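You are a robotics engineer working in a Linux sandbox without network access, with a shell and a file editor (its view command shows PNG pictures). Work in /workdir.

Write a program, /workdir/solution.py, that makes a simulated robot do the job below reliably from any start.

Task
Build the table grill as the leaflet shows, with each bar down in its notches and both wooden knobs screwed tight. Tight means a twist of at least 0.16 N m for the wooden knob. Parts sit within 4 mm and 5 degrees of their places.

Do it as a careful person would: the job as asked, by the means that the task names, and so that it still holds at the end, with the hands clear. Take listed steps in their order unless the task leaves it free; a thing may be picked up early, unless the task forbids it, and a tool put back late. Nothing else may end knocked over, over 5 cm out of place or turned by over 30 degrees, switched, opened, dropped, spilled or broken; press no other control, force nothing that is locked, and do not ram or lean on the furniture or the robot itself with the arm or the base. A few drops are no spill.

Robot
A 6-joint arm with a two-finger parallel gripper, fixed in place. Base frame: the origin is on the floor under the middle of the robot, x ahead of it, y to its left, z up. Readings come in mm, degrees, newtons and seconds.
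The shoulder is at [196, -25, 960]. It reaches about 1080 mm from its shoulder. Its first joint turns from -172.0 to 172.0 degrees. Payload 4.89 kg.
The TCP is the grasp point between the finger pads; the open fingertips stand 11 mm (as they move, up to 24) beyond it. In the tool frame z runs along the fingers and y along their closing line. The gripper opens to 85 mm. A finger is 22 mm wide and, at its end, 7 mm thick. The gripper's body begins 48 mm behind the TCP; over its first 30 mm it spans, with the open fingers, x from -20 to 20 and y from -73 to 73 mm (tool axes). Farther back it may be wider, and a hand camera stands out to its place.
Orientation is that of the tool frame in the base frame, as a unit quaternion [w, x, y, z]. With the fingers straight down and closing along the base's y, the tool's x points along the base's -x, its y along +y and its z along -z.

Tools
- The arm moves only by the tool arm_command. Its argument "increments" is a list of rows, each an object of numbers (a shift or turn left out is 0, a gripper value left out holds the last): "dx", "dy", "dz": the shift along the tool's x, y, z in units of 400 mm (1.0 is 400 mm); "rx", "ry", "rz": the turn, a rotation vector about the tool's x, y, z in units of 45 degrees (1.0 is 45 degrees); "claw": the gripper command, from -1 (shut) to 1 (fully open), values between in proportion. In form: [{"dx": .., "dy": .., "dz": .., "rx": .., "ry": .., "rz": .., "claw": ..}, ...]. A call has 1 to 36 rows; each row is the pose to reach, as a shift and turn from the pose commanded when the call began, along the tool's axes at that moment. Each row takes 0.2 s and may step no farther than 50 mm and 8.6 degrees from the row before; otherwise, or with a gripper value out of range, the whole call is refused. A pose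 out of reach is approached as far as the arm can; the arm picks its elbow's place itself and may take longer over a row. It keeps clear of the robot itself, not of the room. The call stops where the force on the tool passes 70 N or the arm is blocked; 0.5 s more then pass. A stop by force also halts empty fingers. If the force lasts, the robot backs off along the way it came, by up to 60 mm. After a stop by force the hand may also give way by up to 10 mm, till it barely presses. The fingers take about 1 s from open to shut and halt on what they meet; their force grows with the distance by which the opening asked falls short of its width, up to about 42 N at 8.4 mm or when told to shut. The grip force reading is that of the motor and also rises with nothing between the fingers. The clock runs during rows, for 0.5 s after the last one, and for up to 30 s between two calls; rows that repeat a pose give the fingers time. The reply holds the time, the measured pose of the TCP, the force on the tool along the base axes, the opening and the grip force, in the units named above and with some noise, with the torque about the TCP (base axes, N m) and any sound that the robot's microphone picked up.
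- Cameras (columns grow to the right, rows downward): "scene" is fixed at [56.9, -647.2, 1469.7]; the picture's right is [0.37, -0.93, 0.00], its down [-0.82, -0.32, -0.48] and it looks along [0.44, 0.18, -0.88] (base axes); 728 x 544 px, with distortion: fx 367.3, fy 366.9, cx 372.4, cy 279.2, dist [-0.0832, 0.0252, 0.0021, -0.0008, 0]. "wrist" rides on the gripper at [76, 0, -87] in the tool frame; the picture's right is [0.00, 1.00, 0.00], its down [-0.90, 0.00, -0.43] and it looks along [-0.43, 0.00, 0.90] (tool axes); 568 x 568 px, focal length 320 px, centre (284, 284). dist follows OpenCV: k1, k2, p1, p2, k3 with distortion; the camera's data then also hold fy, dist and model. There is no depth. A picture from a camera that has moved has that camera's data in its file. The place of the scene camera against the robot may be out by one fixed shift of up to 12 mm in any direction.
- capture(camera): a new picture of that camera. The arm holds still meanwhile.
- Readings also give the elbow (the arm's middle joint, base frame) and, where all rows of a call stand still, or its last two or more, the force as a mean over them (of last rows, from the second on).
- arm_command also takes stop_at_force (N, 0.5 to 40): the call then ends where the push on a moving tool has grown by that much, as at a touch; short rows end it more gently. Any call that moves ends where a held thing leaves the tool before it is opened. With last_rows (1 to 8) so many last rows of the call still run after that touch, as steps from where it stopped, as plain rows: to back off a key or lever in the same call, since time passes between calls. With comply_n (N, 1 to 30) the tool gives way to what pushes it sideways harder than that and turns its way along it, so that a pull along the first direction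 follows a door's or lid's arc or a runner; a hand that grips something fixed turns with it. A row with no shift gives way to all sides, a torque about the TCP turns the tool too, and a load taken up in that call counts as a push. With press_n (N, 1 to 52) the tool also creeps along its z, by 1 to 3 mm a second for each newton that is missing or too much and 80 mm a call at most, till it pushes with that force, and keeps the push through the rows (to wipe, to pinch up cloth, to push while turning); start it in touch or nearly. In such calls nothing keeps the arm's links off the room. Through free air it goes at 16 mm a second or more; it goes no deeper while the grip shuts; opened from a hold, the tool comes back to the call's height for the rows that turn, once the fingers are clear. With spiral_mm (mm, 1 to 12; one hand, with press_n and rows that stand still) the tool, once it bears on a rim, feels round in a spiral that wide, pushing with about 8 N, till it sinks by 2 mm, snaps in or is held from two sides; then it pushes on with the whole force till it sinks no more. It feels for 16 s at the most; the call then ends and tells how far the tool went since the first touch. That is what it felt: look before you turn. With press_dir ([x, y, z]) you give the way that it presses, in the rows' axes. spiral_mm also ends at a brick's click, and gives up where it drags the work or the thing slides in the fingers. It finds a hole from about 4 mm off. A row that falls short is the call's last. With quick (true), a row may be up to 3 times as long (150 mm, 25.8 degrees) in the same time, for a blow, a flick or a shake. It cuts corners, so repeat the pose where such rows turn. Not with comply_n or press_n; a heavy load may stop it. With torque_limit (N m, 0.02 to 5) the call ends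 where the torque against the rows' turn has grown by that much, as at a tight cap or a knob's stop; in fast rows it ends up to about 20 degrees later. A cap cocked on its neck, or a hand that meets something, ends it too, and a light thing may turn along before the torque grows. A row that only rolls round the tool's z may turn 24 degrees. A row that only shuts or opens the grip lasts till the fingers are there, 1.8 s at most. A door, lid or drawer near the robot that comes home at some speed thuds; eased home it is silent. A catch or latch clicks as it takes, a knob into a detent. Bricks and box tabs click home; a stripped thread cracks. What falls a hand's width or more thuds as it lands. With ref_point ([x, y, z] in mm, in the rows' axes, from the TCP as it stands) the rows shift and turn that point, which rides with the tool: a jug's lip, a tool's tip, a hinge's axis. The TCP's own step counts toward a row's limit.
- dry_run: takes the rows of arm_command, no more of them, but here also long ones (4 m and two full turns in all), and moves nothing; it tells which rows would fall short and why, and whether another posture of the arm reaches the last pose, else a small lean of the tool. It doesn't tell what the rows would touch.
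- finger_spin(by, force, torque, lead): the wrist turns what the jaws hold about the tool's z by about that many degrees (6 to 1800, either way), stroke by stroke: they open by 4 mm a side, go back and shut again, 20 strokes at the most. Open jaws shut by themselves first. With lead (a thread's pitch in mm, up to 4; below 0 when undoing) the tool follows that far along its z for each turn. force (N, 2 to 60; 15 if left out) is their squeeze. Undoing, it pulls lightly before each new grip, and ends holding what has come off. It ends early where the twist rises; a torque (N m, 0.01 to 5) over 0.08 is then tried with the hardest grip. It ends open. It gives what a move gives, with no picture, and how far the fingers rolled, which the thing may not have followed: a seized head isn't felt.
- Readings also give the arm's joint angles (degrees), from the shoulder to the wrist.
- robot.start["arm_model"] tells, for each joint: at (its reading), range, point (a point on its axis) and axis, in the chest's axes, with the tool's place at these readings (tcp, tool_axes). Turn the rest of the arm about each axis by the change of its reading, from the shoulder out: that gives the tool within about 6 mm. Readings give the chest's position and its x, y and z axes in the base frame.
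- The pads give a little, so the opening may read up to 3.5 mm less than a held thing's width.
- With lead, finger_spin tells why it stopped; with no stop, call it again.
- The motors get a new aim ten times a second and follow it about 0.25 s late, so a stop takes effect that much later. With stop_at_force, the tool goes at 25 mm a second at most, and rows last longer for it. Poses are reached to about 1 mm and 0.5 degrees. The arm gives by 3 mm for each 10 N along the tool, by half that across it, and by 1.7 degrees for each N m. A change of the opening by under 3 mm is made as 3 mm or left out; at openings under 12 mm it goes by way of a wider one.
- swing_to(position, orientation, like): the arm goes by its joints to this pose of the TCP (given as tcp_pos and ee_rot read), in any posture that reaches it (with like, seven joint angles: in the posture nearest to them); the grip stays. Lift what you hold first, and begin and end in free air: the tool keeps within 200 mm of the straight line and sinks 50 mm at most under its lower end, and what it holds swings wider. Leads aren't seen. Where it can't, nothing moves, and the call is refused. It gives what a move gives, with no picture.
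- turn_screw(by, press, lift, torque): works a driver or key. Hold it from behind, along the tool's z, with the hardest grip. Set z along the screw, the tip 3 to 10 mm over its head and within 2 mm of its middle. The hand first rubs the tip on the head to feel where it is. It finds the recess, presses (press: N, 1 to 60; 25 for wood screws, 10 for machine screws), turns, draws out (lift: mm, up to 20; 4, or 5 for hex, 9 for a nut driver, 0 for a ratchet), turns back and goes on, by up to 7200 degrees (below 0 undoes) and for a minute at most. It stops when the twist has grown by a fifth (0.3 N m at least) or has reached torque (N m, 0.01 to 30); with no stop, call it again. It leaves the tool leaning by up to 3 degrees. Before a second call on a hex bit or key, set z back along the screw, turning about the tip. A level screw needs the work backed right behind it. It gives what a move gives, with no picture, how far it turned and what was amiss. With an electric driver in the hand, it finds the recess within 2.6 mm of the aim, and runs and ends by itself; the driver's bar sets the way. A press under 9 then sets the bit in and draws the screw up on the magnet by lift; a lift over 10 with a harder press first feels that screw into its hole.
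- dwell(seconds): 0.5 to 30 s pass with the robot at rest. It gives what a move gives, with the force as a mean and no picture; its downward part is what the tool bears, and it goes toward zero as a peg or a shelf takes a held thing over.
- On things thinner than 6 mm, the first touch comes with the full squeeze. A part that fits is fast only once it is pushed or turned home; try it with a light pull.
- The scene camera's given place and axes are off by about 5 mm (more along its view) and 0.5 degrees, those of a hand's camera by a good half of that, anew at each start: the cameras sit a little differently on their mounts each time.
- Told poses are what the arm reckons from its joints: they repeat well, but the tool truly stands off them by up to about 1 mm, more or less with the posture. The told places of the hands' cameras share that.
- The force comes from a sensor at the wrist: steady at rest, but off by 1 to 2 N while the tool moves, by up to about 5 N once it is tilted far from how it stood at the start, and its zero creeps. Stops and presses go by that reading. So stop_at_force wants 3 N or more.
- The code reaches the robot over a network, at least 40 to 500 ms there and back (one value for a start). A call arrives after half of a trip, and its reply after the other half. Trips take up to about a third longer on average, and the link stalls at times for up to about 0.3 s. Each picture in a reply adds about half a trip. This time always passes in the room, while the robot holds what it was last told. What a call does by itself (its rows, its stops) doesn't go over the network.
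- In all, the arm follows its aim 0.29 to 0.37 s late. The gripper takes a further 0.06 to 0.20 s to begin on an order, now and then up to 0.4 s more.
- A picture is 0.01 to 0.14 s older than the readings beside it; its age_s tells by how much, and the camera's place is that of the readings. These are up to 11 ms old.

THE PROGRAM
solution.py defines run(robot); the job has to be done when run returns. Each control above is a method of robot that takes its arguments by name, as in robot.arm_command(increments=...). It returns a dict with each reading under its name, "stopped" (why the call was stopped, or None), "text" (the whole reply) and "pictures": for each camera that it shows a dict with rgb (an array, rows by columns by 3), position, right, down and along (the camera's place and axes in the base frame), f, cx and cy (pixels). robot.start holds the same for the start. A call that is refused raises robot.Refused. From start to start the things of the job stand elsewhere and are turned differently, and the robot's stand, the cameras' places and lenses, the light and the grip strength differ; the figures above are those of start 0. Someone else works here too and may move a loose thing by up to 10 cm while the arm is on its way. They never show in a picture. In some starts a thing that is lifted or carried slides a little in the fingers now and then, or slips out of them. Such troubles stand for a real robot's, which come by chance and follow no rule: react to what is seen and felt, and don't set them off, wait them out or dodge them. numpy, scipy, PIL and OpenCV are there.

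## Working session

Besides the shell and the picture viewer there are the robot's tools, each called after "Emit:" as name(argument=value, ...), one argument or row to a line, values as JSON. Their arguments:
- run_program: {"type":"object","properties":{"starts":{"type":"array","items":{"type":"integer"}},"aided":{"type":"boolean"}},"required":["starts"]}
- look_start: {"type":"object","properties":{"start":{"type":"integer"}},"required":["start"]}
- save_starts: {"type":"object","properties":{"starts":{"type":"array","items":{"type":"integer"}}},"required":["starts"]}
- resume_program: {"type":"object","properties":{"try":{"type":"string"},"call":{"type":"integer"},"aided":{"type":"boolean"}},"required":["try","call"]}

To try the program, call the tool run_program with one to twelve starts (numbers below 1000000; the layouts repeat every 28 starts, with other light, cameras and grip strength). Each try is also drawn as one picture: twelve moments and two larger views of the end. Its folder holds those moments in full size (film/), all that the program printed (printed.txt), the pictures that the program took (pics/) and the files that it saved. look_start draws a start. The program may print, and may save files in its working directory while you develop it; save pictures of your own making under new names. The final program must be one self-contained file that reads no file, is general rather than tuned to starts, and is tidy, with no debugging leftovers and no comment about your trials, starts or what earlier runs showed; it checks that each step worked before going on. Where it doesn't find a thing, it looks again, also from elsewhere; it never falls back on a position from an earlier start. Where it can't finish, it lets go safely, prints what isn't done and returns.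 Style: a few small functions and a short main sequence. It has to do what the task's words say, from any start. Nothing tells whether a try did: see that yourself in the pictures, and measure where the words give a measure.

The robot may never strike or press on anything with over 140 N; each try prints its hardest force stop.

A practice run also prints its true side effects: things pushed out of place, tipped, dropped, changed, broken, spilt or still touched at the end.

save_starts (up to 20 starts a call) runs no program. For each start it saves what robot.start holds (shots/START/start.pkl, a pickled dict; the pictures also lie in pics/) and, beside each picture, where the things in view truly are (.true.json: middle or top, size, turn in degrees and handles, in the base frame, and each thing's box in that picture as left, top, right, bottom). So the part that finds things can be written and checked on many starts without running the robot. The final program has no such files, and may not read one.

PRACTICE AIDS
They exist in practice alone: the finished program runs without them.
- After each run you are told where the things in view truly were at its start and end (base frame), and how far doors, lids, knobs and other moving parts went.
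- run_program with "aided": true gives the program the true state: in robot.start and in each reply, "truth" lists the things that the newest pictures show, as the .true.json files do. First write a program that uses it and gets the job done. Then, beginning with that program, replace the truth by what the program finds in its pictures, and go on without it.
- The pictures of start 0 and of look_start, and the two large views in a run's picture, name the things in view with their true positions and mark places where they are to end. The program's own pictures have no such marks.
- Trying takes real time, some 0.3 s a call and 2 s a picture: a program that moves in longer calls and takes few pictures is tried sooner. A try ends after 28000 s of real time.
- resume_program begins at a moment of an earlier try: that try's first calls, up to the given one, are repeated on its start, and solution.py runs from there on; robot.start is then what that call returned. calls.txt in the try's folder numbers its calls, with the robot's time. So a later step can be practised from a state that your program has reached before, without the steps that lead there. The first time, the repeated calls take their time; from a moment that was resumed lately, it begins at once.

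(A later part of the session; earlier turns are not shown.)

```bash
cd /workdir && cat src/d_vision.py src/e_plan.py
```

```text
# ---------------------------------------------------------------- vision

CELL = 3
TINTS = {"firebox": (0.6, -0.17), "knob": (0.2, 0.25)}
GREY = (-0.17, -0.23)
LEVELS = {"firebox": 70, "knob": 25, "ash pan": 10, "coal grate": 3, "drip cup": 22, "gutter": 14, "comb": 30, "bar": 19}


def camera_pose(picture):
    T = np.eye(4)
    T[:3] = np.transpose([picture[key] for key in ("right", "down", "along", "position")])
    return screw(unscrew(T))


class View:
    """A wrist picture: where it was taken from, its log colours and its edges, the hand blanked out."""

    def __init__(self, picture, camera, mount, width):
        self.told = camera_pose(picture)
        self.tcp, self.pose, self.f = self.told @ inv(camera), self.told @ mount, picture["f"]
        self.centre = np.array([picture["cx"], picture["cy"]]) - 0.5
        self.rgb = picture["rgb"].astype(np.float32)
        self.logs = cv2.GaussianBlur(np.log(self.rgb + 25), (0, 0), 0.6)
        free = np.pad(np.ones(np.subtract(self.rgb.shape[:2], 2), np.uint8), 1)
        for solid in hand(round(width)).solids[:9]:
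            cv2.fillConvexPoly(free, self.silhouette(self.tcp, solid), 0)
        self.free = self.unknown = cv2.erode(free, np.ones((9, 9))).astype(np.float32)
        gy, gx = np.gradient(self.logs, axis=(0, 1))
        tensor = np.dstack([(gx * gx - gy * gy).sum(2), (2 * gx * gy).sum(2)])
        self.edges = tensor * (self.free / ((gx * gx + gy * gy).sum(2) + 0.04 ** 2))[..., None]

    def pixels(self, points):
        seen = apply(inv(self.pose), points)
        return seen[..., :2] / np.maximum(seen[..., 2:], 5) * self.f + self.centre

    def silhouette(self, T, solid):
        return cv2.convexHull(self.pixels(apply(T, solid)).astype(np.int32))

    def outline(self, shape, T, others):
        """The shape's edge points that this view shows, each with a second point along its edge:
        the farther off, the rarer and so the more telling that direction is."""
        eye = self.pose[:3, 3]
        shown = shape.outline(apply(inv(T), eye))
        pairs = np.stack([shape.points[shown], (shape.points + shape.along * shape.rarity[:, None])[shown]])
        pairs = pairs[:, sample(self.free, self.pixels(apply(T, pairs[:1])))[0] > 0.99]
        for other, pose in others:
            pairs = pairs[:, ~other.hides(apply(inv(pose) @ T, pairs[0]), apply(inv(pose), eye))]
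        return pairs

    def without(self, known):
        """This view less the edges of the known things, whose faces count for little."""
        view = copy(self)
        view.edges, view.unknown = self.edges.copy(), self.free.copy()
        for shape, T in known:
            shown = self.outline(shape, T, [other for other in known if other[1] is not T])[0]
            for pixel in self.pixels(apply(T, shown)).round().astype(int).tolist():
                cv2.circle(view.edges, pixel, 2, (0, 0), -1)
            for solid in shape.solids:
                cv2.fillConvexPoly(view.unknown, self.silhouette(T, solid), 0.35)
        view.unknown *= self.free
        return view


def sample(image, pixels, kind=cv2.INTER_LINEAR):
    if not pixels.size:
        return np.zeros(pixels.shape[:-1] + image.shape[2:])
    pixels = pixels.astype(np.float32)
    return cv2.remap(image, pixels[..., 0], pixels[..., 1], kind)


def support(poses, outlines, blur):
    """For each pose, how well the outlines lie on picture edges of their direction: 1 at best."""
    total, weight = np.zeros(len(poses)), 1e-9
    for view, pairs in outlines:
        pairs = pairs[:, ::len(poses) * pairs.shape[1] // 150000 + 1]
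        u = view.pixels(pairs[:, None] @ poses[:, :3, :3].transpose(0, 2, 1) + poses[:, None, :3, 3])
        width = blur * view.f / norm(poses[0, :3, 3] - view.pose[:3, 3])
        edges = sample(cv2.GaussianBlur(view.edges, (0, 0), width + 0.4), u[0])
        turn = 2 * np.arctan2(u[1, ..., 1] - u[0, ..., 1], u[1, ..., 0] - u[0, ..., 0])
        length = norm(u[1, 0] - u[0, 0], axis=1)
        total -= (edges[..., 0] * np.cos(turn) + edges[..., 1] * np.sin(turn)) @ length
        weight += length.sum()
    return total / weight


def evidence(T, outlines):
    """How much picture edge the outlines at T account for. Edges that nearly coincide in a picture share the credit."""
    total = 0
    for view, (points, ahead) in outlines:
        u = view.pixels(apply(T, points))
        steps = (ahead - points) / np.exp(-cdist(u, u, "sqeuclidean") / 8).sum(1)[:, None] ** 0.7
        total += (support(T[None], [(view, np.stack([points, points + steps]))], 0)[0] - 0.35) * norm(steps, axis=1).sum()
    return total


def pulls(view, points, width):
    """The nearest picture edge across each outline point: its offset, its weight and the way it pulls."""
    u = view.pixels(points)
    along = (u[1] - u[0]) / (norm(u[1] - u[0], axis=1)[:, None] + 1e-9)
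    normal = along[:, ::-1] * (-1, 1)
    steps = np.arange(-2 * width - 2, 2 * width + 2.1, 0.5)
    probe = u[0][:, None] + steps[:, None] * normal[:, None]
    profile = sum(sample(view.logs, probe + k * along[:, None], cv2.INTER_CUBIC) for k in (-1.5, 0, 1.5)) / 3
    slope = norm(profile[:, 2:] - profile[:, :-2], axis=2)
    a, b, c = slope[:, :-2], slope[:, 1:-1], slope[:, 2:]
    offset = steps[2:-2] + 0.25 * (a - c) / np.minimum(a - 2 * b + c, -1e-6)
    weight = np.where((b >= a) & (b > c), b ** 2 / (b ** 2 + 0.07 ** 2) * np.exp(-0.5 * (offset / width) ** 2), 0)
    best = np.arange(len(weight)), weight.argmax(1)
    seen = apply(inv(view.pose), points[0])
    way = np.c_[normal, -(normal * seen[:, :2]).sum(1) / seen[:, 2]] * view.f / seen[:, 2:]
    return offset[best], weight[best], way @ view.pose[:3, :3].T


def levers(points, way, axes):
    """How the pulls change as the points shift along and turn about the given axes."""
    way = way @ axes[:3, :3]
    return np.c_[way, np.radians(np.cross(apply(inv(axes), points), way))]


def snap(T, outlines, leeway, axes, widths=(2, 1.5, 1, 1, 0.8, 0.8)):
    """T, moved within the leeway (along and about axes) until the outlines lie on the edges."""
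    v, prior = np.zeros(6), 8 / (np.square(leeway) + 1e-9)
    for width in widths:
        A, b, moved = np.diag(prior), -prior * v, axes @ screw(v)
        for view, pairs in outlines:
            points = apply(moved @ inv(axes) @ T, pairs)
            offset, weight, way = pulls(view, points, width)
            J = levers(points[0], way, moved)
            A, b = A + J.T @ (J * weight[:, None]), b + J.T @ (weight * offset)
        v = unscrew(screw(v) @ screw(1.4 * np.linalg.solve(A, b)))
    return axes @ screw(v) @ inv(axes) @ T


def outlines_of(shape, T, views, others=()):
    found = [(view, view.outline(shape, T, others)) for view in views]
    return [(view, pairs) for view, pairs in found if pairs.shape[1] > 10]


def fit(shape, T, views, leeway, axes=None, others=()):
    """The pose that the views support best, and that support. In case of doubt it is the one next to T."""
    axes = frame(apply(T, shape.middle)) if axes is None else axes
    outlines, leeway = outlines_of(shape, T, views, others), np.array(leeway, float)
    if not outlines:
        return T, 0
    tries, count = np.zeros((1, 6)), 1500
    for share in (1, 0.3, 0.1):
        tries = np.r_[tries, tries[np.arange(count) % len(tries)] + RANDOM.uniform(-share, share, (count, 6)) * leeway]
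        poses = np.tile(np.eye(4), (len(tries), 1, 1))
        poses[:, :3, :3], poses[:, :3, 3] = Rotation.from_rotvec(tries[:, 3:], degrees=True).as_matrix(), tries[:, :3]
        poses = axes @ poses @ inv(axes) @ T
        order = np.argsort(-support(poses, outlines, share * leeway[:3].max() / 10))
        tries, count = tries[order[:12]], 400
    results = []
    for pose in (T, poses[order[0]]):
        outlines = outlines_of(shape, pose, views, others)
        pose = snap(pose, outlines, leeway, axes)
        results.append((pose, support(pose[None], outlines, 0)[0]))
    near, far = results
    return far if far[1] > near[1] + 0.025 else near


def calibrate(shape, T, views):
    """Fits the shape's pose and the camera's true seat on the hand together: the support, the pose and the seat."""
    mount = np.eye(4)
    for width in (6, 5, 4, 3, 3, 2, 2, 1.5, 1.5, 1, 1, 1, 0.8, 0.8):
        A, b = np.diag([1, 1, 1, 1e9, 1e9, 1, 1, 1, 1, 50, 50, 50.0]), np.zeros(12)
        for view in views:
            view.pose = view.told @ mount
        outlines = outlines_of(shape, T, views)
        for view, pairs in outlines:
            points = apply(T, pairs)
            offset, weight, way = pulls(view, points, width)
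            J = np.c_[levers(points[0], way, T), -levers(points[0], way, view.pose)]
            A, b = A + J.T @ (J * weight[:, None]), b + J.T @ (weight * offset)
        step = 1.4 * np.linalg.solve(A, b)
        T, mount = T @ screw(step[:6]), mount @ screw(step[6:])
    return support(T[None], outlines, 0)[0], T, mount


def jaws_seen(view):
    """Where the wide open jaws stand against the told TCP, by the edges of their pads."""
    corners = np.array([(-9.8, 42.3, -18), (-9.8, 42.3, 8.9), (9.4, 42.3, 8.9), (9.4, 50.6, 8.9), (9.4, 50.6, -25.9), (9.4, 42.3, -25.9)])
    edges = [(np.linspace(a, b, 14)[2:-2], (b - a) / norm(b - a)) for pad in mirrored(1, corners) for a, b in zip(pad, pad[1:])]
    pairs = np.hstack([[points, points + along] for points, along in edges])
    return unscrew(inv(view.tcp) @ snap(view.tcp, [(view, pairs)], (2, 2, 2, 0, 0, 0), view.tcp, (4, 3, 3, 2, 2, 1.5, 1, 1, 0.8)))


def plan_view(views, images, grid):
    """The mean of one image for each view at a grid of points."""
    total, count = 0, 1e-3
    for view, image in zip(views, images):
        u = view.pixels(grid)
        total, count = total + sample(image * view.unknown, u), count + sample(view.free, u)
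    return total / count


def likeness(name, views):
    """For each view, how much each pixel has the named thing's colour rather than the table's."""
    logs = [np.log(cv2.GaussianBlur(view.rgb, (0, 0), 0.8) + 6) for view in views]
    colours = [np.dstack([-np.diff(log), log.mean(2)]) for log in logs]
    lit = np.vstack([colour[view.free > 0][::50] for view, colour in zip(views, colours)])
    table = np.median(lit[(lit[:, 0] > 0.08) & (lit[:, 1] > lit[:, 0])], axis=0)
    result = []
    for colour in (colour - table for colour in colours):
        tint = np.float32(TINTS.get(name, GREY))
        share = colour[..., :2] @ tint / (tint @ tint)
        aside = norm(colour[..., :2] - share[..., None] * tint, axis=2) / norm(tint)
        like = np.clip(2 * share - 0.4 - 2 * np.maximum(aside - 0.35 * share, 0), 0, 1)
        dark = np.clip(-2 * colour[..., 2] - 0.8, 0, 1)
        result.append(dark if name == "comb" else like)
    return result


def sightings(name, rest, views, centre, reach):
    """Rough poses, best first, at which the thing's footprint has its colour and the rim around it has not."""
    solids = [apply(rest, solid) for solid in SHAPES[name].solids[:3 if name == "firebox" else None]]
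    x, y = np.meshgrid(*(centre[k] + np.arange(-reach, reach, CELL) for k in (0, 1)))
    plan = plan_view(views, likeness(name, views), np.dstack([x, y, np.full(x.shape, apply(rest, (0, 0, LEVELS[name]))[2])]))
    band = 8 if name == "firebox" else 3
    half = int(norm(np.vstack(solids)[:, :2], axis=1).max() / CELL) + 2 * band + 4
    yaws, scores = np.arange(0, 360 if name == "knob" else 180, 4 if half > 30 else 20), []
    for yaw in yaws:
        foot = np.zeros((2 * half + 1,) * 2, np.uint8)
        for solid in solids:
            corners = (apply(frame(yaw=yaw), solid)[:, :2] / CELL + half) * 16
            cv2.fillConvexPoly(foot, cv2.convexHull(corners.astype(np.int32)), 1, shift=4)
        foot = cv2.dilate(foot, np.ones((3, 3)), iterations=3 * (name == "comb"))
        rim = cv2.dilate(foot, np.ones((3, 3)), iterations=band) - foot
        scores.append(cv2.filter2D(plan, -1, foot / foot.sum() - rim / rim.sum()))
    best, turn = np.max(scores, 0), np.argmax(scores, 0)
    peaks = sorted(zip(*np.nonzero((best == cv2.dilate(best, np.ones((9, 9)))) & (best > 0.1))), key=lambda at: -best[at])
    return [(frame((x[at], y[at], 0), yaws[turn[at]]) @ rest, best[at]) for at in peaks]

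# ---------------------------------------------------------------- grasps

ROUND, FLAT, LONG = ("knob", "drip cup"), ("ash pan", "coal grate"), ("gutter", "comb", "bar")
LIFT = 38
SHALLOW = 100
SCOOP = 30
NOTCHES = (-95, -57, -19, 19, 57, 95)
LEANS = (0, 10, -10, 20, -20, -30, 30, -38, 38, -42, 42, -45, -48, -52, -56)
SLOPE = np.degrees(np.arctan2(74.4 - 69, 100))
STEPS = [
    *(("knob", frame((x, 0, 66))) for x in (-157.8, 157.8)),
    ("ash pan", frame((0, 0, 32))),
    ("coal grate", frame((0, 0, 53))),
    ("drip cup", frame((0, -97.2, 28))),
    ("gutter", frame((0, -97, 68))),
    ("comb", frame((0, -50, 59))),
    ("comb", frame((0, 50, 64.4))),
    *(("bar", frame((x, 0, 92), roll=SLOPE)) for x in NOTCHES),
]


class Grasp:
    """A hand pose in a part's frame (or in base), given by the fingertips. The jaws open by play beyond width,
    and where there is little room on one side, the open hand may keep to the other side by shift."""

    def __init__(self, tip, width, play, yaw=0, tilt=0, cost=0, shift=0, base=frame()):
        self.pose = base @ tool(tip, yaw, tilt) @ frame((0, 0, -fingertip(width)))
        self.width, self.opening, self.cost, self.shift, self.spot = width, width + play, cost, shift, (*tip[:2], width)


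def dip(tilt):
    """How far the corner of a leaning fingertip hangs below its middle."""
    return 11 * abs(np.sin(np.radians(tilt)))


def round_grasps(height, width, tilts):
    """Grasps across a cylinder. Those from its side reach as far round it as the table allows where it lies."""
    depths = [8 if abs(tilt) < 45 else (14 - dip(abs(tilt) - 90)) / abs(np.sin(np.radians(tilt))) for tilt in tilts]
    return [Grasp(apply(frame((0, 0, height), pitch=-tilt), (0, 0, -depth)), width, play, 0, tilt, 20 - play)
            for tilt, depth in zip(tilts, depths) for play in (18, 10)]


def handle_grasps(height, thickness, length):
    return [Grasp((0, 0, height + dip(tilt)), width, 15, yaw, tilt, cost)
            for width, yaw, cost in ((thickness, 90, 0), (length, 0, 10)) for tilt in LEANS]


def lying_grasps(name, angles, offsets, height, play, tilts, shift=0):
    """Grasps across a long part that lies rolled by one of the angles."""
    grasps = []
    for angle, x in product(angles, offsets):
        rest = frame(yaw=-heading(name, frame())) @ laid(name, angle)
        points = apply(rest, SHAPES[name].points)
        ys = points[abs(points[:, 0] - x) < 11.5, 1]
        grasps += [Grasp((x, (ys.min() + ys.max()) / 2, height + dip(tilt)), np.ptp(ys), play, yaw, tilt, SHALLOW + abs(x) / 2, shift, inv(rest))
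                   for yaw in (0, 180) for tilt in tilts]
    return grasps


GRASPS = {
    "firebox": [Grasp((0, 68.5, 68), 3, 11)],
    "knob": [*round_grasps(31, 32, (0, -60, -52, -70, 60, 52, 70, 90, -90, 110, -110, 125)),
             *round_grasps(6, 22, (90, -90, 115, -115))],
    "ash pan": handle_grasps(4, 12, 46),
    "coal grate": handle_grasps(6.5, 14.4, 39),
    "drip cup": [*(Grasp((0, 0, 12 + dip(tilt)), 36, 14, 0, tilt) for tilt in LEANS[:6]),
                 *round_grasps(20, 36, (45, -45, 60, -60, 90, -90)), *round_grasps(8, 36, (130, -130))],
    "gutter": [*(Grasp((x, 0, z + dip(tilt)), 22, 7, 0, tilt, abs(x) / 2 + cost, 2.6) for x in (0, 25, -25, -50, -70)
                 for z, cost in ((3.5, 0), (12.5, SHALLOW)) for tilt in LEANS[:8]),
               *lying_grasps("gutter", (90, 180), (0, 45, -45), 11, 20, (0, 20), 9.5)],
    # A comb that lies flat is taken by its edges and laid over a rim, where the wide open jaws can scoop it up.
    "comb": [*(Grasp((x, 0, z + dip(tilt)), 4, 10, 0, tilt, abs(x) / 2 + cost) for z, cost in ((26, 0), (33, 40), (41, SHALLOW))
               for x in (0, 38, -38, 76, -76) for tilt in LEANS[:5]),
             *(Grasp((x, 0, 26), 4, 52, 0, tilt, abs(x) / 2 + 90) for x in (0, 38, -38) for tilt in (0, 20, -20)),
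             *lying_grasps("comb", range(66, 115, 8), (0, 38, -38), 0.8, 10, (0,), 3.5)],
    # Between two bars there is room for the fingertips only. A bar that has rolled over is taken by a flank and the far rim.
    "bar": [*(Grasp((0, y, 8 + dip(tilt)), 24.4, 8, 90, tilt, abs(y) / 2) for y in (0, 40, -40, 79, -79) for tilt in LEANS[:6]),
            *(Grasp((0, y, 18.3 + abs(tilt) / 8), 24.4, 6, 90, tilt, SHALLOW + abs(y) / 2) for y in (0, 30, -30) for tilt in LEANS[:6]),
            *lying_grasps("bar", (41, 180), (0, 50, -50), 1, 8, (0, 20)), *lying_grasps("bar", (131,), (0,), 8, 8, (0, 20))],
}


def turns(name):
    """The turns about its upright axis that leave a part looking the same."""
    return [frame(yaw=yaw) for yaw in range(0, 360, 15 if name in ROUND else 180)]


def clearance(T, width, obstacles, level):
    """The least gap between the hand or the wrist at T and the obstacle points or the table."""
    q = joints(T, 7)
    if q is None:
        return -99
    elbow, end, wrist, _ = links(q)
    bones = np.r_[np.linspace(elbow[:3, 3], end[:3, 3], 9)[4:], apply(wrist, [(0, 0, 25), (0, 0, -30)]),
                  apply(end, [(0, -10, 0), (0, 60, 0), (-25, SIDE, 0), (40, SIDE, 0)])]
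    near = apply(inv(T), obstacles)
    near = near[norm(near - (0, 0, -60), axis=1) < 150]
    low = bones[bones[:, 2] < obstacles[:, 2].max() + 70]
    gaps = [hand(round(width)).distance(near), apply(T, hand(round(width)).points)[:, 2] - level,
            bones[:, 2] - level - 55, cdist(low, obstacles[::5]).ravel() - 55]
    return np.concatenate(gaps).min()


def over(T, level):
    """The pose at carrying height above T."""
    return drawn_in(raised(T, max(level + 195 - T[2, 3], 0)))


def backed(T, distance):
    """The hand pose T, drawn upward in the plane of the pads."""
    up = np.array([0, 0, 1]) - T[2, 1] * T[:3, 1]
    return frame(distance * up / norm(up)) @ T


def aside(g, T, obstacles, level):
    """The pose of the open hand about the grasp at T."""
    options = [T @ frame((0, y, 0)) for y in (0, g.shift, -g.shift) if g.shift]
    return next((P for P in options if clearance(P, g.opening, obstacles, level) > 0.4), T)


def approach_cost(g, T, lift, obstacles, level):
    """How awkward it is to come down to the grasp at T from lift above it; infinite if that can't be done."""
    if T[2, 2] > -0.3 or joints(T) is None or joints(raised(T, lift)) is None or joints(over(T, level), 3) is None:
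        return np.inf
    gap = np.inf
    for P in (aside(g, T, obstacles, level), backed(T, LIFT / 2), *line(raised(T, lift), over(T, level), 60), raised(T, lift)):
        if (gap := min(gap, clearance(P, g.opening, obstacles, level))) < 0.4:
            return np.inf
    lean, slant = np.degrees([np.arccos(-T[2, 2] * 0.99999), abs(np.arcsin(T[2, 1]))])
    return lean + 3 * slant + 3 * max(10 - gap, 0) + abs(joints(T)[5]) / 20


def ways(name, poses, obstacles, level, grasps=None, lift=LIFT):
    """For each grasp that works on a part at one of the poses: the least cost of coming there, and that hand pose."""
    found = {}
    for g in GRASPS[name] if grasps is None else grasps:
        options = [pose @ turn @ g.pose for pose in poses for turn in turns(name)]
        costs = [approach_cost(g, T, lift, obstacles, level) for T in options]
        if min(costs) < np.inf:
            found[g] = min(costs), options[np.argmin(costs)]
    return found


def picks(name, pose, obstacles, level, grasps=None, skew=0):
    """The ways to take a part at that pose. The closing jaws may turn it by skew, right a bar, or raise a comb."""
    if name == "comb" and pose[2, 2] < 0.5:
        wide = [g for g in grasps or GRASPS[name] if g.opening > g.width + 40]
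        scooped = ways(name, [pose @ frame(roll=-SCOOP * np.sign(pose[2, 1]))], np.r_[obstacles, apply(pose, SHAPES[name].skin)], level, wide)
        return {**scooped, **ways(name, [pose], obstacles, level, grasps)}
    poses = [pose @ frame(yaw=yaw) for yaw in {skew, -skew}]
    if name == "bar" and pose[2, 2] > 0.85:
        poses = [max((rolled(name, pose, angle) for angle in range(-30, 31)), key=lambda T: T[2, 2])]
    found = ways(name, poses, obstacles, level, grasps)
    if name == "comb" and not found:
        return ways(name, [rolled(name, pose, angle) for angle in (4, -4, 8, -8)], obstacles, level, grasps)
    return found


def best_way(here, there):
    """The least awkward grasp that works at both ends, and the hand poses there, or None."""
    g = min((g for g in here if g in there), key=lambda g: g.cost + here[g][0] + there[g][0], default=None)
    return g and (g, here[g][1], there[g][1])


def lift_of(seat):
    """How far above its seat a part hangs clear of the firebox and of what is on it."""
    return max(118 - seat[2, 3], LIFT)


def ways_to_seat(name, box, seat, obstacles, level):
    """A knob is first stood on its stud, and a bar is let into its notches from where the fingers still have room.
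    A comb or the gutter may go in a little aslant, and then rights itself."""
    pivot, seat = frame(0.6 * SHAPES[name].middle), raised(seat, {"knob": 8, "bar": 10}.get(name, 0))
    slants = (0, 3, -3, 6, -6) if name in ("comb", "gutter") else (0,)
    return ways(name, [box @ seat @ pivot @ frame(roll=slant) @ inv(pivot) for slant in slants], obstacles, level, lift=lift_of(seat))
```

```bash
cd /workdir && cat src/f_bench.py
```

```text
# ---------------------------------------------------------------- finding things

TABLE = 750
COUNTS = {"ash pan": 1, "coal grate": 1, "gutter": 1, "bar": 6, "comb": 2, "knob": 2, "drip cup": 1}
HOLDERS = {"bar": "rack", "comb": "stand"}
RESTS = {"knob": [frame((22.5, 0, 16), pitch=-90), frame()], "comb": [frame((0, 0, 6))], "bar": [frame((0, 0, 30))]}
ROLLS = {"knob": (90, 0), "drip cup": (0, 90), "gutter": (0, 90), "bar": (41,), "comb": (0, 35, -35, 95, -95)}
PROOF = {"bar": 0.5, "comb": 0.42, "knob": 0.42, "rack": 0.38}


class Mishap(Exception):
    """A step went wrong and is worth another try."""


class Thing:
    """Something on the table. It has a seat while it is built into the firebox, and a grip while it is held."""

    def __init__(self, name, pose):
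        self.name, self.shape, self.pose = name, SHAPES[name], pose
        self.seat = self.grasp = self.grip = self.source = None
        self.views, self.missed, self.checked = [], [], False


class Bench:
    """The robot and what it knows of the table."""

    def __init__(self, robot):
        self.robot, self.arm = robot, Arm(robot)
        self.camera = inv(self.arm.pose) @ camera_pose(robot.start["pictures"]["wrist"])
        self.mount, self.level = np.eye(4), TABLE
        self.box, self.things, self.held, self.ground = None, [], None, np.zeros((0, 2))

    def add(self, name, pose):
        self.things.append(Thing(name, pose))
        return self.things[-1]

    def loose(self, name):
        return [thing for thing in self.things if thing.name == name and thing.seat is None]

    def seated(self, seat):
        return next((thing for thing in self.things if thing.seat is seat), None)

    def others(self, *things):
        """The shapes and poses of all but the given things."""
        for thing in self.things:
            if thing.seat is not None:
                thing.pose = self.box.pose @ thing.seat
            elif thing is self.held:
                thing.pose = self.arm.pose @ thing.grip
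        return [(thing.shape, thing.pose) for thing in self.things if thing not in things]

    def hiding(self, thing):
        """The shapes and poses of the things that may hide parts of this one."""
        return [(shape, T) for shape, T in self.others(thing) if shape is not SHAPES["rack"] and norm((T - thing.pose)[:2, 3]) < 300]

    def obstacles(self, *things):
        return np.vstack([apply(T, shape.skin) for shape, T in self.others(self.held, *things)])

    def fit(self, thing, views, leeway, axes=None):
        hiding = self.hiding(thing)
        return fit(thing.shape, thing.pose, views, leeway, axes, hiding)

    def holding(self):
        return self.arm.reply["opening"] > self.held.grasp.width / 2

    def rise(self):
        """Goes up to carrying height: first straight up, and gently with a load."""
        start, top = self.arm.aim, over(self.arm.aim, self.level)
        clear = drawn_in(raised(start, min(LIFT, top[2, 3] - start[2, 3])))
        if not self.arm.follow([*line(start, clear, 10 if self.held else 45), *line(clear, top)]):
            raise Mishap("the hand was stopped, or lost its load, as it rose")

    def travel(self, goal, width=None):
        """Goes to a pose at carrying height, on the robot's side of the leaflet and above all parts."""
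        start, goal = self.arm.aim, drawn_in(goal)
        carried = hand(85).points if self.held is None else np.r_[hand(85).points, apply(self.held.grip, self.held.shape.points)]
        limit = 780 if len(line(start, goal, 50, 10)) > 3 else np.inf
        for height in range(0, 200, 20):
            A, B = (drawn_in(raised(outward(T, min(limit - radius(T), 0)), height)) for T in (start, goal))
            way = swing(A, B)
            if min(apply(T, carried)[:, 2].min() for T in way) > self.level + 125:
                break
        if not self.arm.follow([*line(start, A), *way, *line(B, goal)], width):
            raise Mishap("the hand was stopped, or lost its load, on its way")

    def look(self, goal=None):
        if goal is not None:
            self.travel(goal, None if self.held else 85)
        picture = self.robot.capture(camera="wrist")["pictures"]["wrist"]
        return View(picture, self.camera, self.mount, self.arm.reply["opening"])

    def look_at(self, T, turn=0, distance=300):
        """A picture with T in its middle, taken from the robot's side or, with a turn, from round the corner."""
        spot = (*T[:2, 3], self.level + 25)
        tilt = np.clip((radius(T) - 880) / 6, 0, 25) * (turn == 0)
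        return self.look(tool(spot, bearing(T) + turn, tilt) @ frame(-apply(self.camera, (0, 0, distance))))


def overlaps(shape, T, others):
    """Whether, seen from above, the shape at T shares much of its ground with one of the others, holders aside."""
    ground = apply(T, shape.points[::3]) * (1, 1, 0)
    return any(other.hides(apply(inv(pose), ground), apply(inv(pose), (*T[:2, 3], 1e5)), 4).mean() > 0.3 for other, pose in others
               if norm(pose[:2, 3] - T[:2, 3]) < 250 and other not in (SHAPES["rack"], SHAPES["stand"]))


def find(bench, name, views, centre, reach, known, count=1):
    """The poses of up to count things of this name that the views show apart from the known ones, surest first."""
    shape, found = SHAPES[name], []
    leeway = {"firebox": (20, 20, 0, 0, 0, 6), "knob": (10, 10, 0, 0, 0, 25), "drip cup": (10, 10, 0, 0, 0, 25), "comb": (20, 20, 0, 0, 0, 4)}
    for rest in RESTS.get(name, [frame()]):
        rough = (s for s in sightings(name, raised(rest, bench.level), views, centre, reach) if not overlaps(shape, s[0], known))
        for (T, colour), turn in product(islice(rough, count + 6), (0, 180) if name == "firebox" else (0,)):
            T, edges = fit(shape, T @ frame(yaw=turn), views, leeway.get(name, (12, 12, 0, 0, 0, 4)))
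            found += [(edges + colour / 2, T)] if edges > PROOF.get(name, 0.55) else []
    poses = []
    for _, T in sorted(found, key=lambda entry: -entry[0]):
        poses += [] if overlaps(shape, T, [*known, *((shape, P) for P in poses)]) else [T]
    return poses[:count]


def note_jaws(bench, views):
    arm = bench.arm
    for view in views:
        view.pose = view.told @ bench.mount
    shift = screw(np.clip(np.median([jaws_seen(view) for view in views], 0), -2, 2))
    arm.jaws, arm.aim, arm.pose, bench.camera = arm.jaws @ shift, arm.aim @ shift, arm.pose @ shift, inv(shift) @ bench.camera


def find_firebox(bench):
    """Finds the firebox, and from all round it the table's height and the true seats of the camera and the jaws."""
    shape, rest = SHAPES["firebox"], frame((0, 0, bench.level))
    for turn in (0, -30, 30):
        ahead = frame((*SHOULDER[:2], bench.level), turn)
        views = [bench.look(ahead @ tool((560, 0, 380), 0, 20))]
        T, colour = next(iter(sightings("firebox", rest, views, apply(ahead, (800, 0, 0)), 600)), (None, 0))
        if colour > 0.4:
            views += [bench.look(frame(T[:3, 3], bearing(T)) @ tool(*pose)) for pose in (
                ((-20, -30, 270), 90, 0), ((-130, 0, 210), 0, 22), ((-20, 30, 270), -90, 0), ((-90, 110, 230), -120, -25))]
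            T = sightings("firebox", rest, views, T[:3, 3], 300)[0][0]
            rough = [fit(shape, T @ frame(yaw=yaw), views, (25, 25, 0, 0, 0, 8))[0] for yaw in (0, 180)]
            edges, T, mount = max((calibrate(shape, T, views) for T in rough), key=lambda result: result[0])
            if edges > 0.55:
                bench.box, bench.mount, bench.level = bench.add("firebox", T), mount, T[2, 3]
                return note_jaws(bench, views)
    raise Mishap("the firebox wasn't found")


def find_leaflet(bench, views):
    """Notes the leaflet if it stands behind the firebox, where it could be in the hand's way."""
    behind = frame(bench.box.pose[:3, 3], bearing(bench.box.pose))
    guesses = [behind @ frame((x, y, 0), yaw) for x, y, yaw in product((130, 190, 250), range(-180, 181, 60), (-15, 10))]
    T, edges = max((fit(SHAPES["leaflet"], T, views, (35, 35, 0, 0, 0, 14), T) for T in guesses), key=lambda result: result[1])
    if edges > 0.55:
        bench.add("leaflet", T)


def missing(bench):
    counts = {name: count - sum(thing.name == name for thing in bench.things) for name, count in COUNTS.items()}
    return {name: count for name, count in counts.items() if count}


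def sweep(bench, side):
    """Views from all over the table, with the hand turned to one side."""
    middle = frame((*SHOULDER[:2], bench.level), bearing(bench.box.pose))
    views = [bench.look(middle @ tool((480, 0, 330), 0, 15))]
    for step, out in ((-44, 780), (-34, 640), (-24, 800), (-12, 640), (0, 800), (12, 660), (22, 800), (33, 800)):
        spot = middle @ frame(yaw=step - 9 + 9 * side) @ frame((out, 0, 380), pitch=(640 - out) / 14)
        views.append(bench.look(spot @ tool((0, 0, 0), 90 * side)))
    return views


def find_holder(bench, name, views):
    """Notes the holder in which the loose parts of this name stand."""
    holder, poses = HOLDERS[name], [thing.pose for thing in bench.loose(name)]
    middle = frame((*np.mean(poses, 0)[:2, 3], bench.level), heading(name, poses[0]) - heading(name, frame()))
    thing = next(iter(bench.loose(holder)), None) or bench.add(holder, middle)
    steps = range(len(poses) - COUNTS[name], COUNTS[name] - len(poses) + 1)
    guesses = [middle @ frame((19 * k, 0, 0) if name == "bar" else (0, 19 * k, 0)) for k in steps]
    results = [fit(thing.shape, T, views, (8, 8, 0, 0, 0, 3), others=bench.hiding(thing)) for T in (thing.pose, *guesses)]
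    thing.pose = max(results, key=lambda result: result[1])[0]


def survey(bench, side):
    """Sweeps the camera over the table and notes the missing parts, their holders and the leaflet."""
    views = sweep(bench, side)
    if not bench.loose("leaflet"):
        find_leaflet(bench, views)
    for name, count in missing(bench).items():
        for T in find(bench, name, views, bench.box.pose[:3, 3], 800, bench.others(), count):
            bench.ground = np.r_[bench.ground, apply(T, bench.add(name, T).shape.points)[:, :2]]
        if name in HOLDERS and bench.loose(name):
            find_holder(bench, name, views)


def tumbled(bench, thing, views, reach):
    """The likeliest pose of a part that may have fallen and lie any way up, or None."""
    name, shape = thing.name, thing.shape
    known = [(other, T) for other, T in bench.others(thing) if norm((T - thing.pose)[:2, 3]) < reach + 120]
    views = [view.without(known) for view in views]

    def likeliest(guesses, leeway, count, sunk):
        results = []
        for T in guesses:
            hiding = [(other, P) for other, P in known if norm((P - T)[:2, 3]) < 200]
            T, _ = fit(shape, T, views, leeway, frame(apply(T, shape.middle), heading(name, T)), hiding)
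            afloat = apply(T, shape.points)[:, 2].min() > bench.level - sunk
            results.append((evidence(T, outlines_of(shape, T, views, hiding)) if afloat else -np.inf, T))
        return sorted(results, key=lambda result: -result[0])[:count]

    rests = [raised(laid(name, angle), bench.level + height) for angle in ROLLS.get(name, (0,)) for height in (0, 35, 90)]
    seeds = [T for rest in rests for T, _ in sightings(name, rest, views, thing.pose[:3, 3], reach)[:2]]
    poses = [T for _, T in likeliest([thing.pose, *seeds], (18, 10, 20, 0, 20, 5), 3, 20)]
    if name in ROUND:
        sides = [(0, 0), (180, 0), *((90, yaw) for yaw in range(0, 360, 30))]
        poses = [rolled(name, frame(apply(T, shape.middle) - shape.middle), *side) for T in poses for side in sides]
    else:
        poses = [rolled(name, T, angle) for T in poses for angle in (range(0, 360, 20) if name in LONG else (0, 10, -10))]
    poses = [T for _, T in likeliest(poses, (8, 8, 8, 8, 8, 15) if name in ROUND else (8, 6, 8, 10, 4, 2), 4, 5)]
    best, T = likeliest([rolled(name, T, angle) for T in poses for angle in (0, 14, -14)], (3, 3, 3, 5, 2, 1), 1, 4)[0]
    return T if best > 45 else None


def confirm(bench, thing, views, leeway=10):
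    """Whether the views show the thing about where it was. Its pose is then put right."""
    T, edges = bench.fit(thing, views, (leeway, leeway, 0, 0, 0, 12 if thing.name in ROUND else 0.4 * leeway))
    if seen := edges > PROOF.get(thing.name, 0.55):
        thing.pose = T
    return seen


def confirm_around(bench, thing):
    """Puts right the poses of the parts like this one that lie near it, and of their holder."""
    for other in [*bench.loose(thing.name), *bench.loose(HOLDERS.get(thing.name))]:
        if other is not thing and norm((other.pose - thing.pose)[:2, 3]) < 130:
            seen = confirm(bench, other, thing.views, 12 if other.name != "stand" else 18)
            if not seen and other.name != thing.name and len(thing.views) > 1:
                find_holder(bench, thing.name, thing.views)


def sight(bench, thing):
    """Looks at a loose part from nearby, and from all round if it isn't as it was. Tells whether it was seen."""
    for _ in range(3):
        thing.views, before = [bench.look_at(thing.pose)], thing.pose
        if thing.source is None and confirm(bench, thing, thing.views):
            confirm_around(bench, thing)
            return True
        thing.source = before
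        thing.views += [bench.look_at(before, turn) for turn in (-80, 80)]
        confirm_around(bench, thing)
        if (T := tumbled(bench, thing, thing.views, 330)) is None:
            return False
        thing.pose = T
        if norm((T - before)[:2, 3]) < 70:
            thing.source = None
            return True
    return False


def seek(bench, thing):
    """Searches the whole table for a part that has gone astray. Tells whether it was seen."""
    for side in (1, -1):
        if (T := tumbled(bench, thing, sweep(bench, side), 700)) is not None:
            thing.pose = T
            if sight(bench, thing):
                return True
    return False


def in_order(bench, name):
    """The loose parts of this name: first any that has been disturbed, then the least hemmed in and nearest."""
    def rank(thing):
        gaps = [norm((other.pose - thing.pose)[:2, 3]) for other in (bench.box, *bench.loose(name))]
        return thing.source is None, thing.pose[2, 2] > 0.99, sum(gap < 43 for gap in gaps), gaps[0]
    return sorted(bench.loose(name), key=rank)


def sighted(bench, name):
    """Yields the loose parts of this name as they are seen."""
    for side in (1, -1):
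        if name in missing(bench):
            survey(bench, side)
    yield from (thing for thing in in_order(bench, name) if sight(bench, thing) or seek(bench, thing))


def see_firebox(bench, views):
    """Updates the firebox's pose from the views, and tells whether it was about where it had been. If not, it is sought anew."""
    box, before = bench.box, bench.box.pose
    box.pose, edges = bench.fit(box, views, (4, 4, 0.3, 0, 0, 1.5))
    if edges > 0.5 and (len(views) > 1 or norm(apply(box.pose - before, box.shape.points), axis=1).max() < 3.5):
        return True
    bench.rise()
    views = [bench.look_at(box.pose, turn, 380) for turn in (-80, 0, 80)]
    box.pose = next(iter(find(bench, "firebox", views, box.pose[:3, 3], 400, [])), box.pose)
    return False
```

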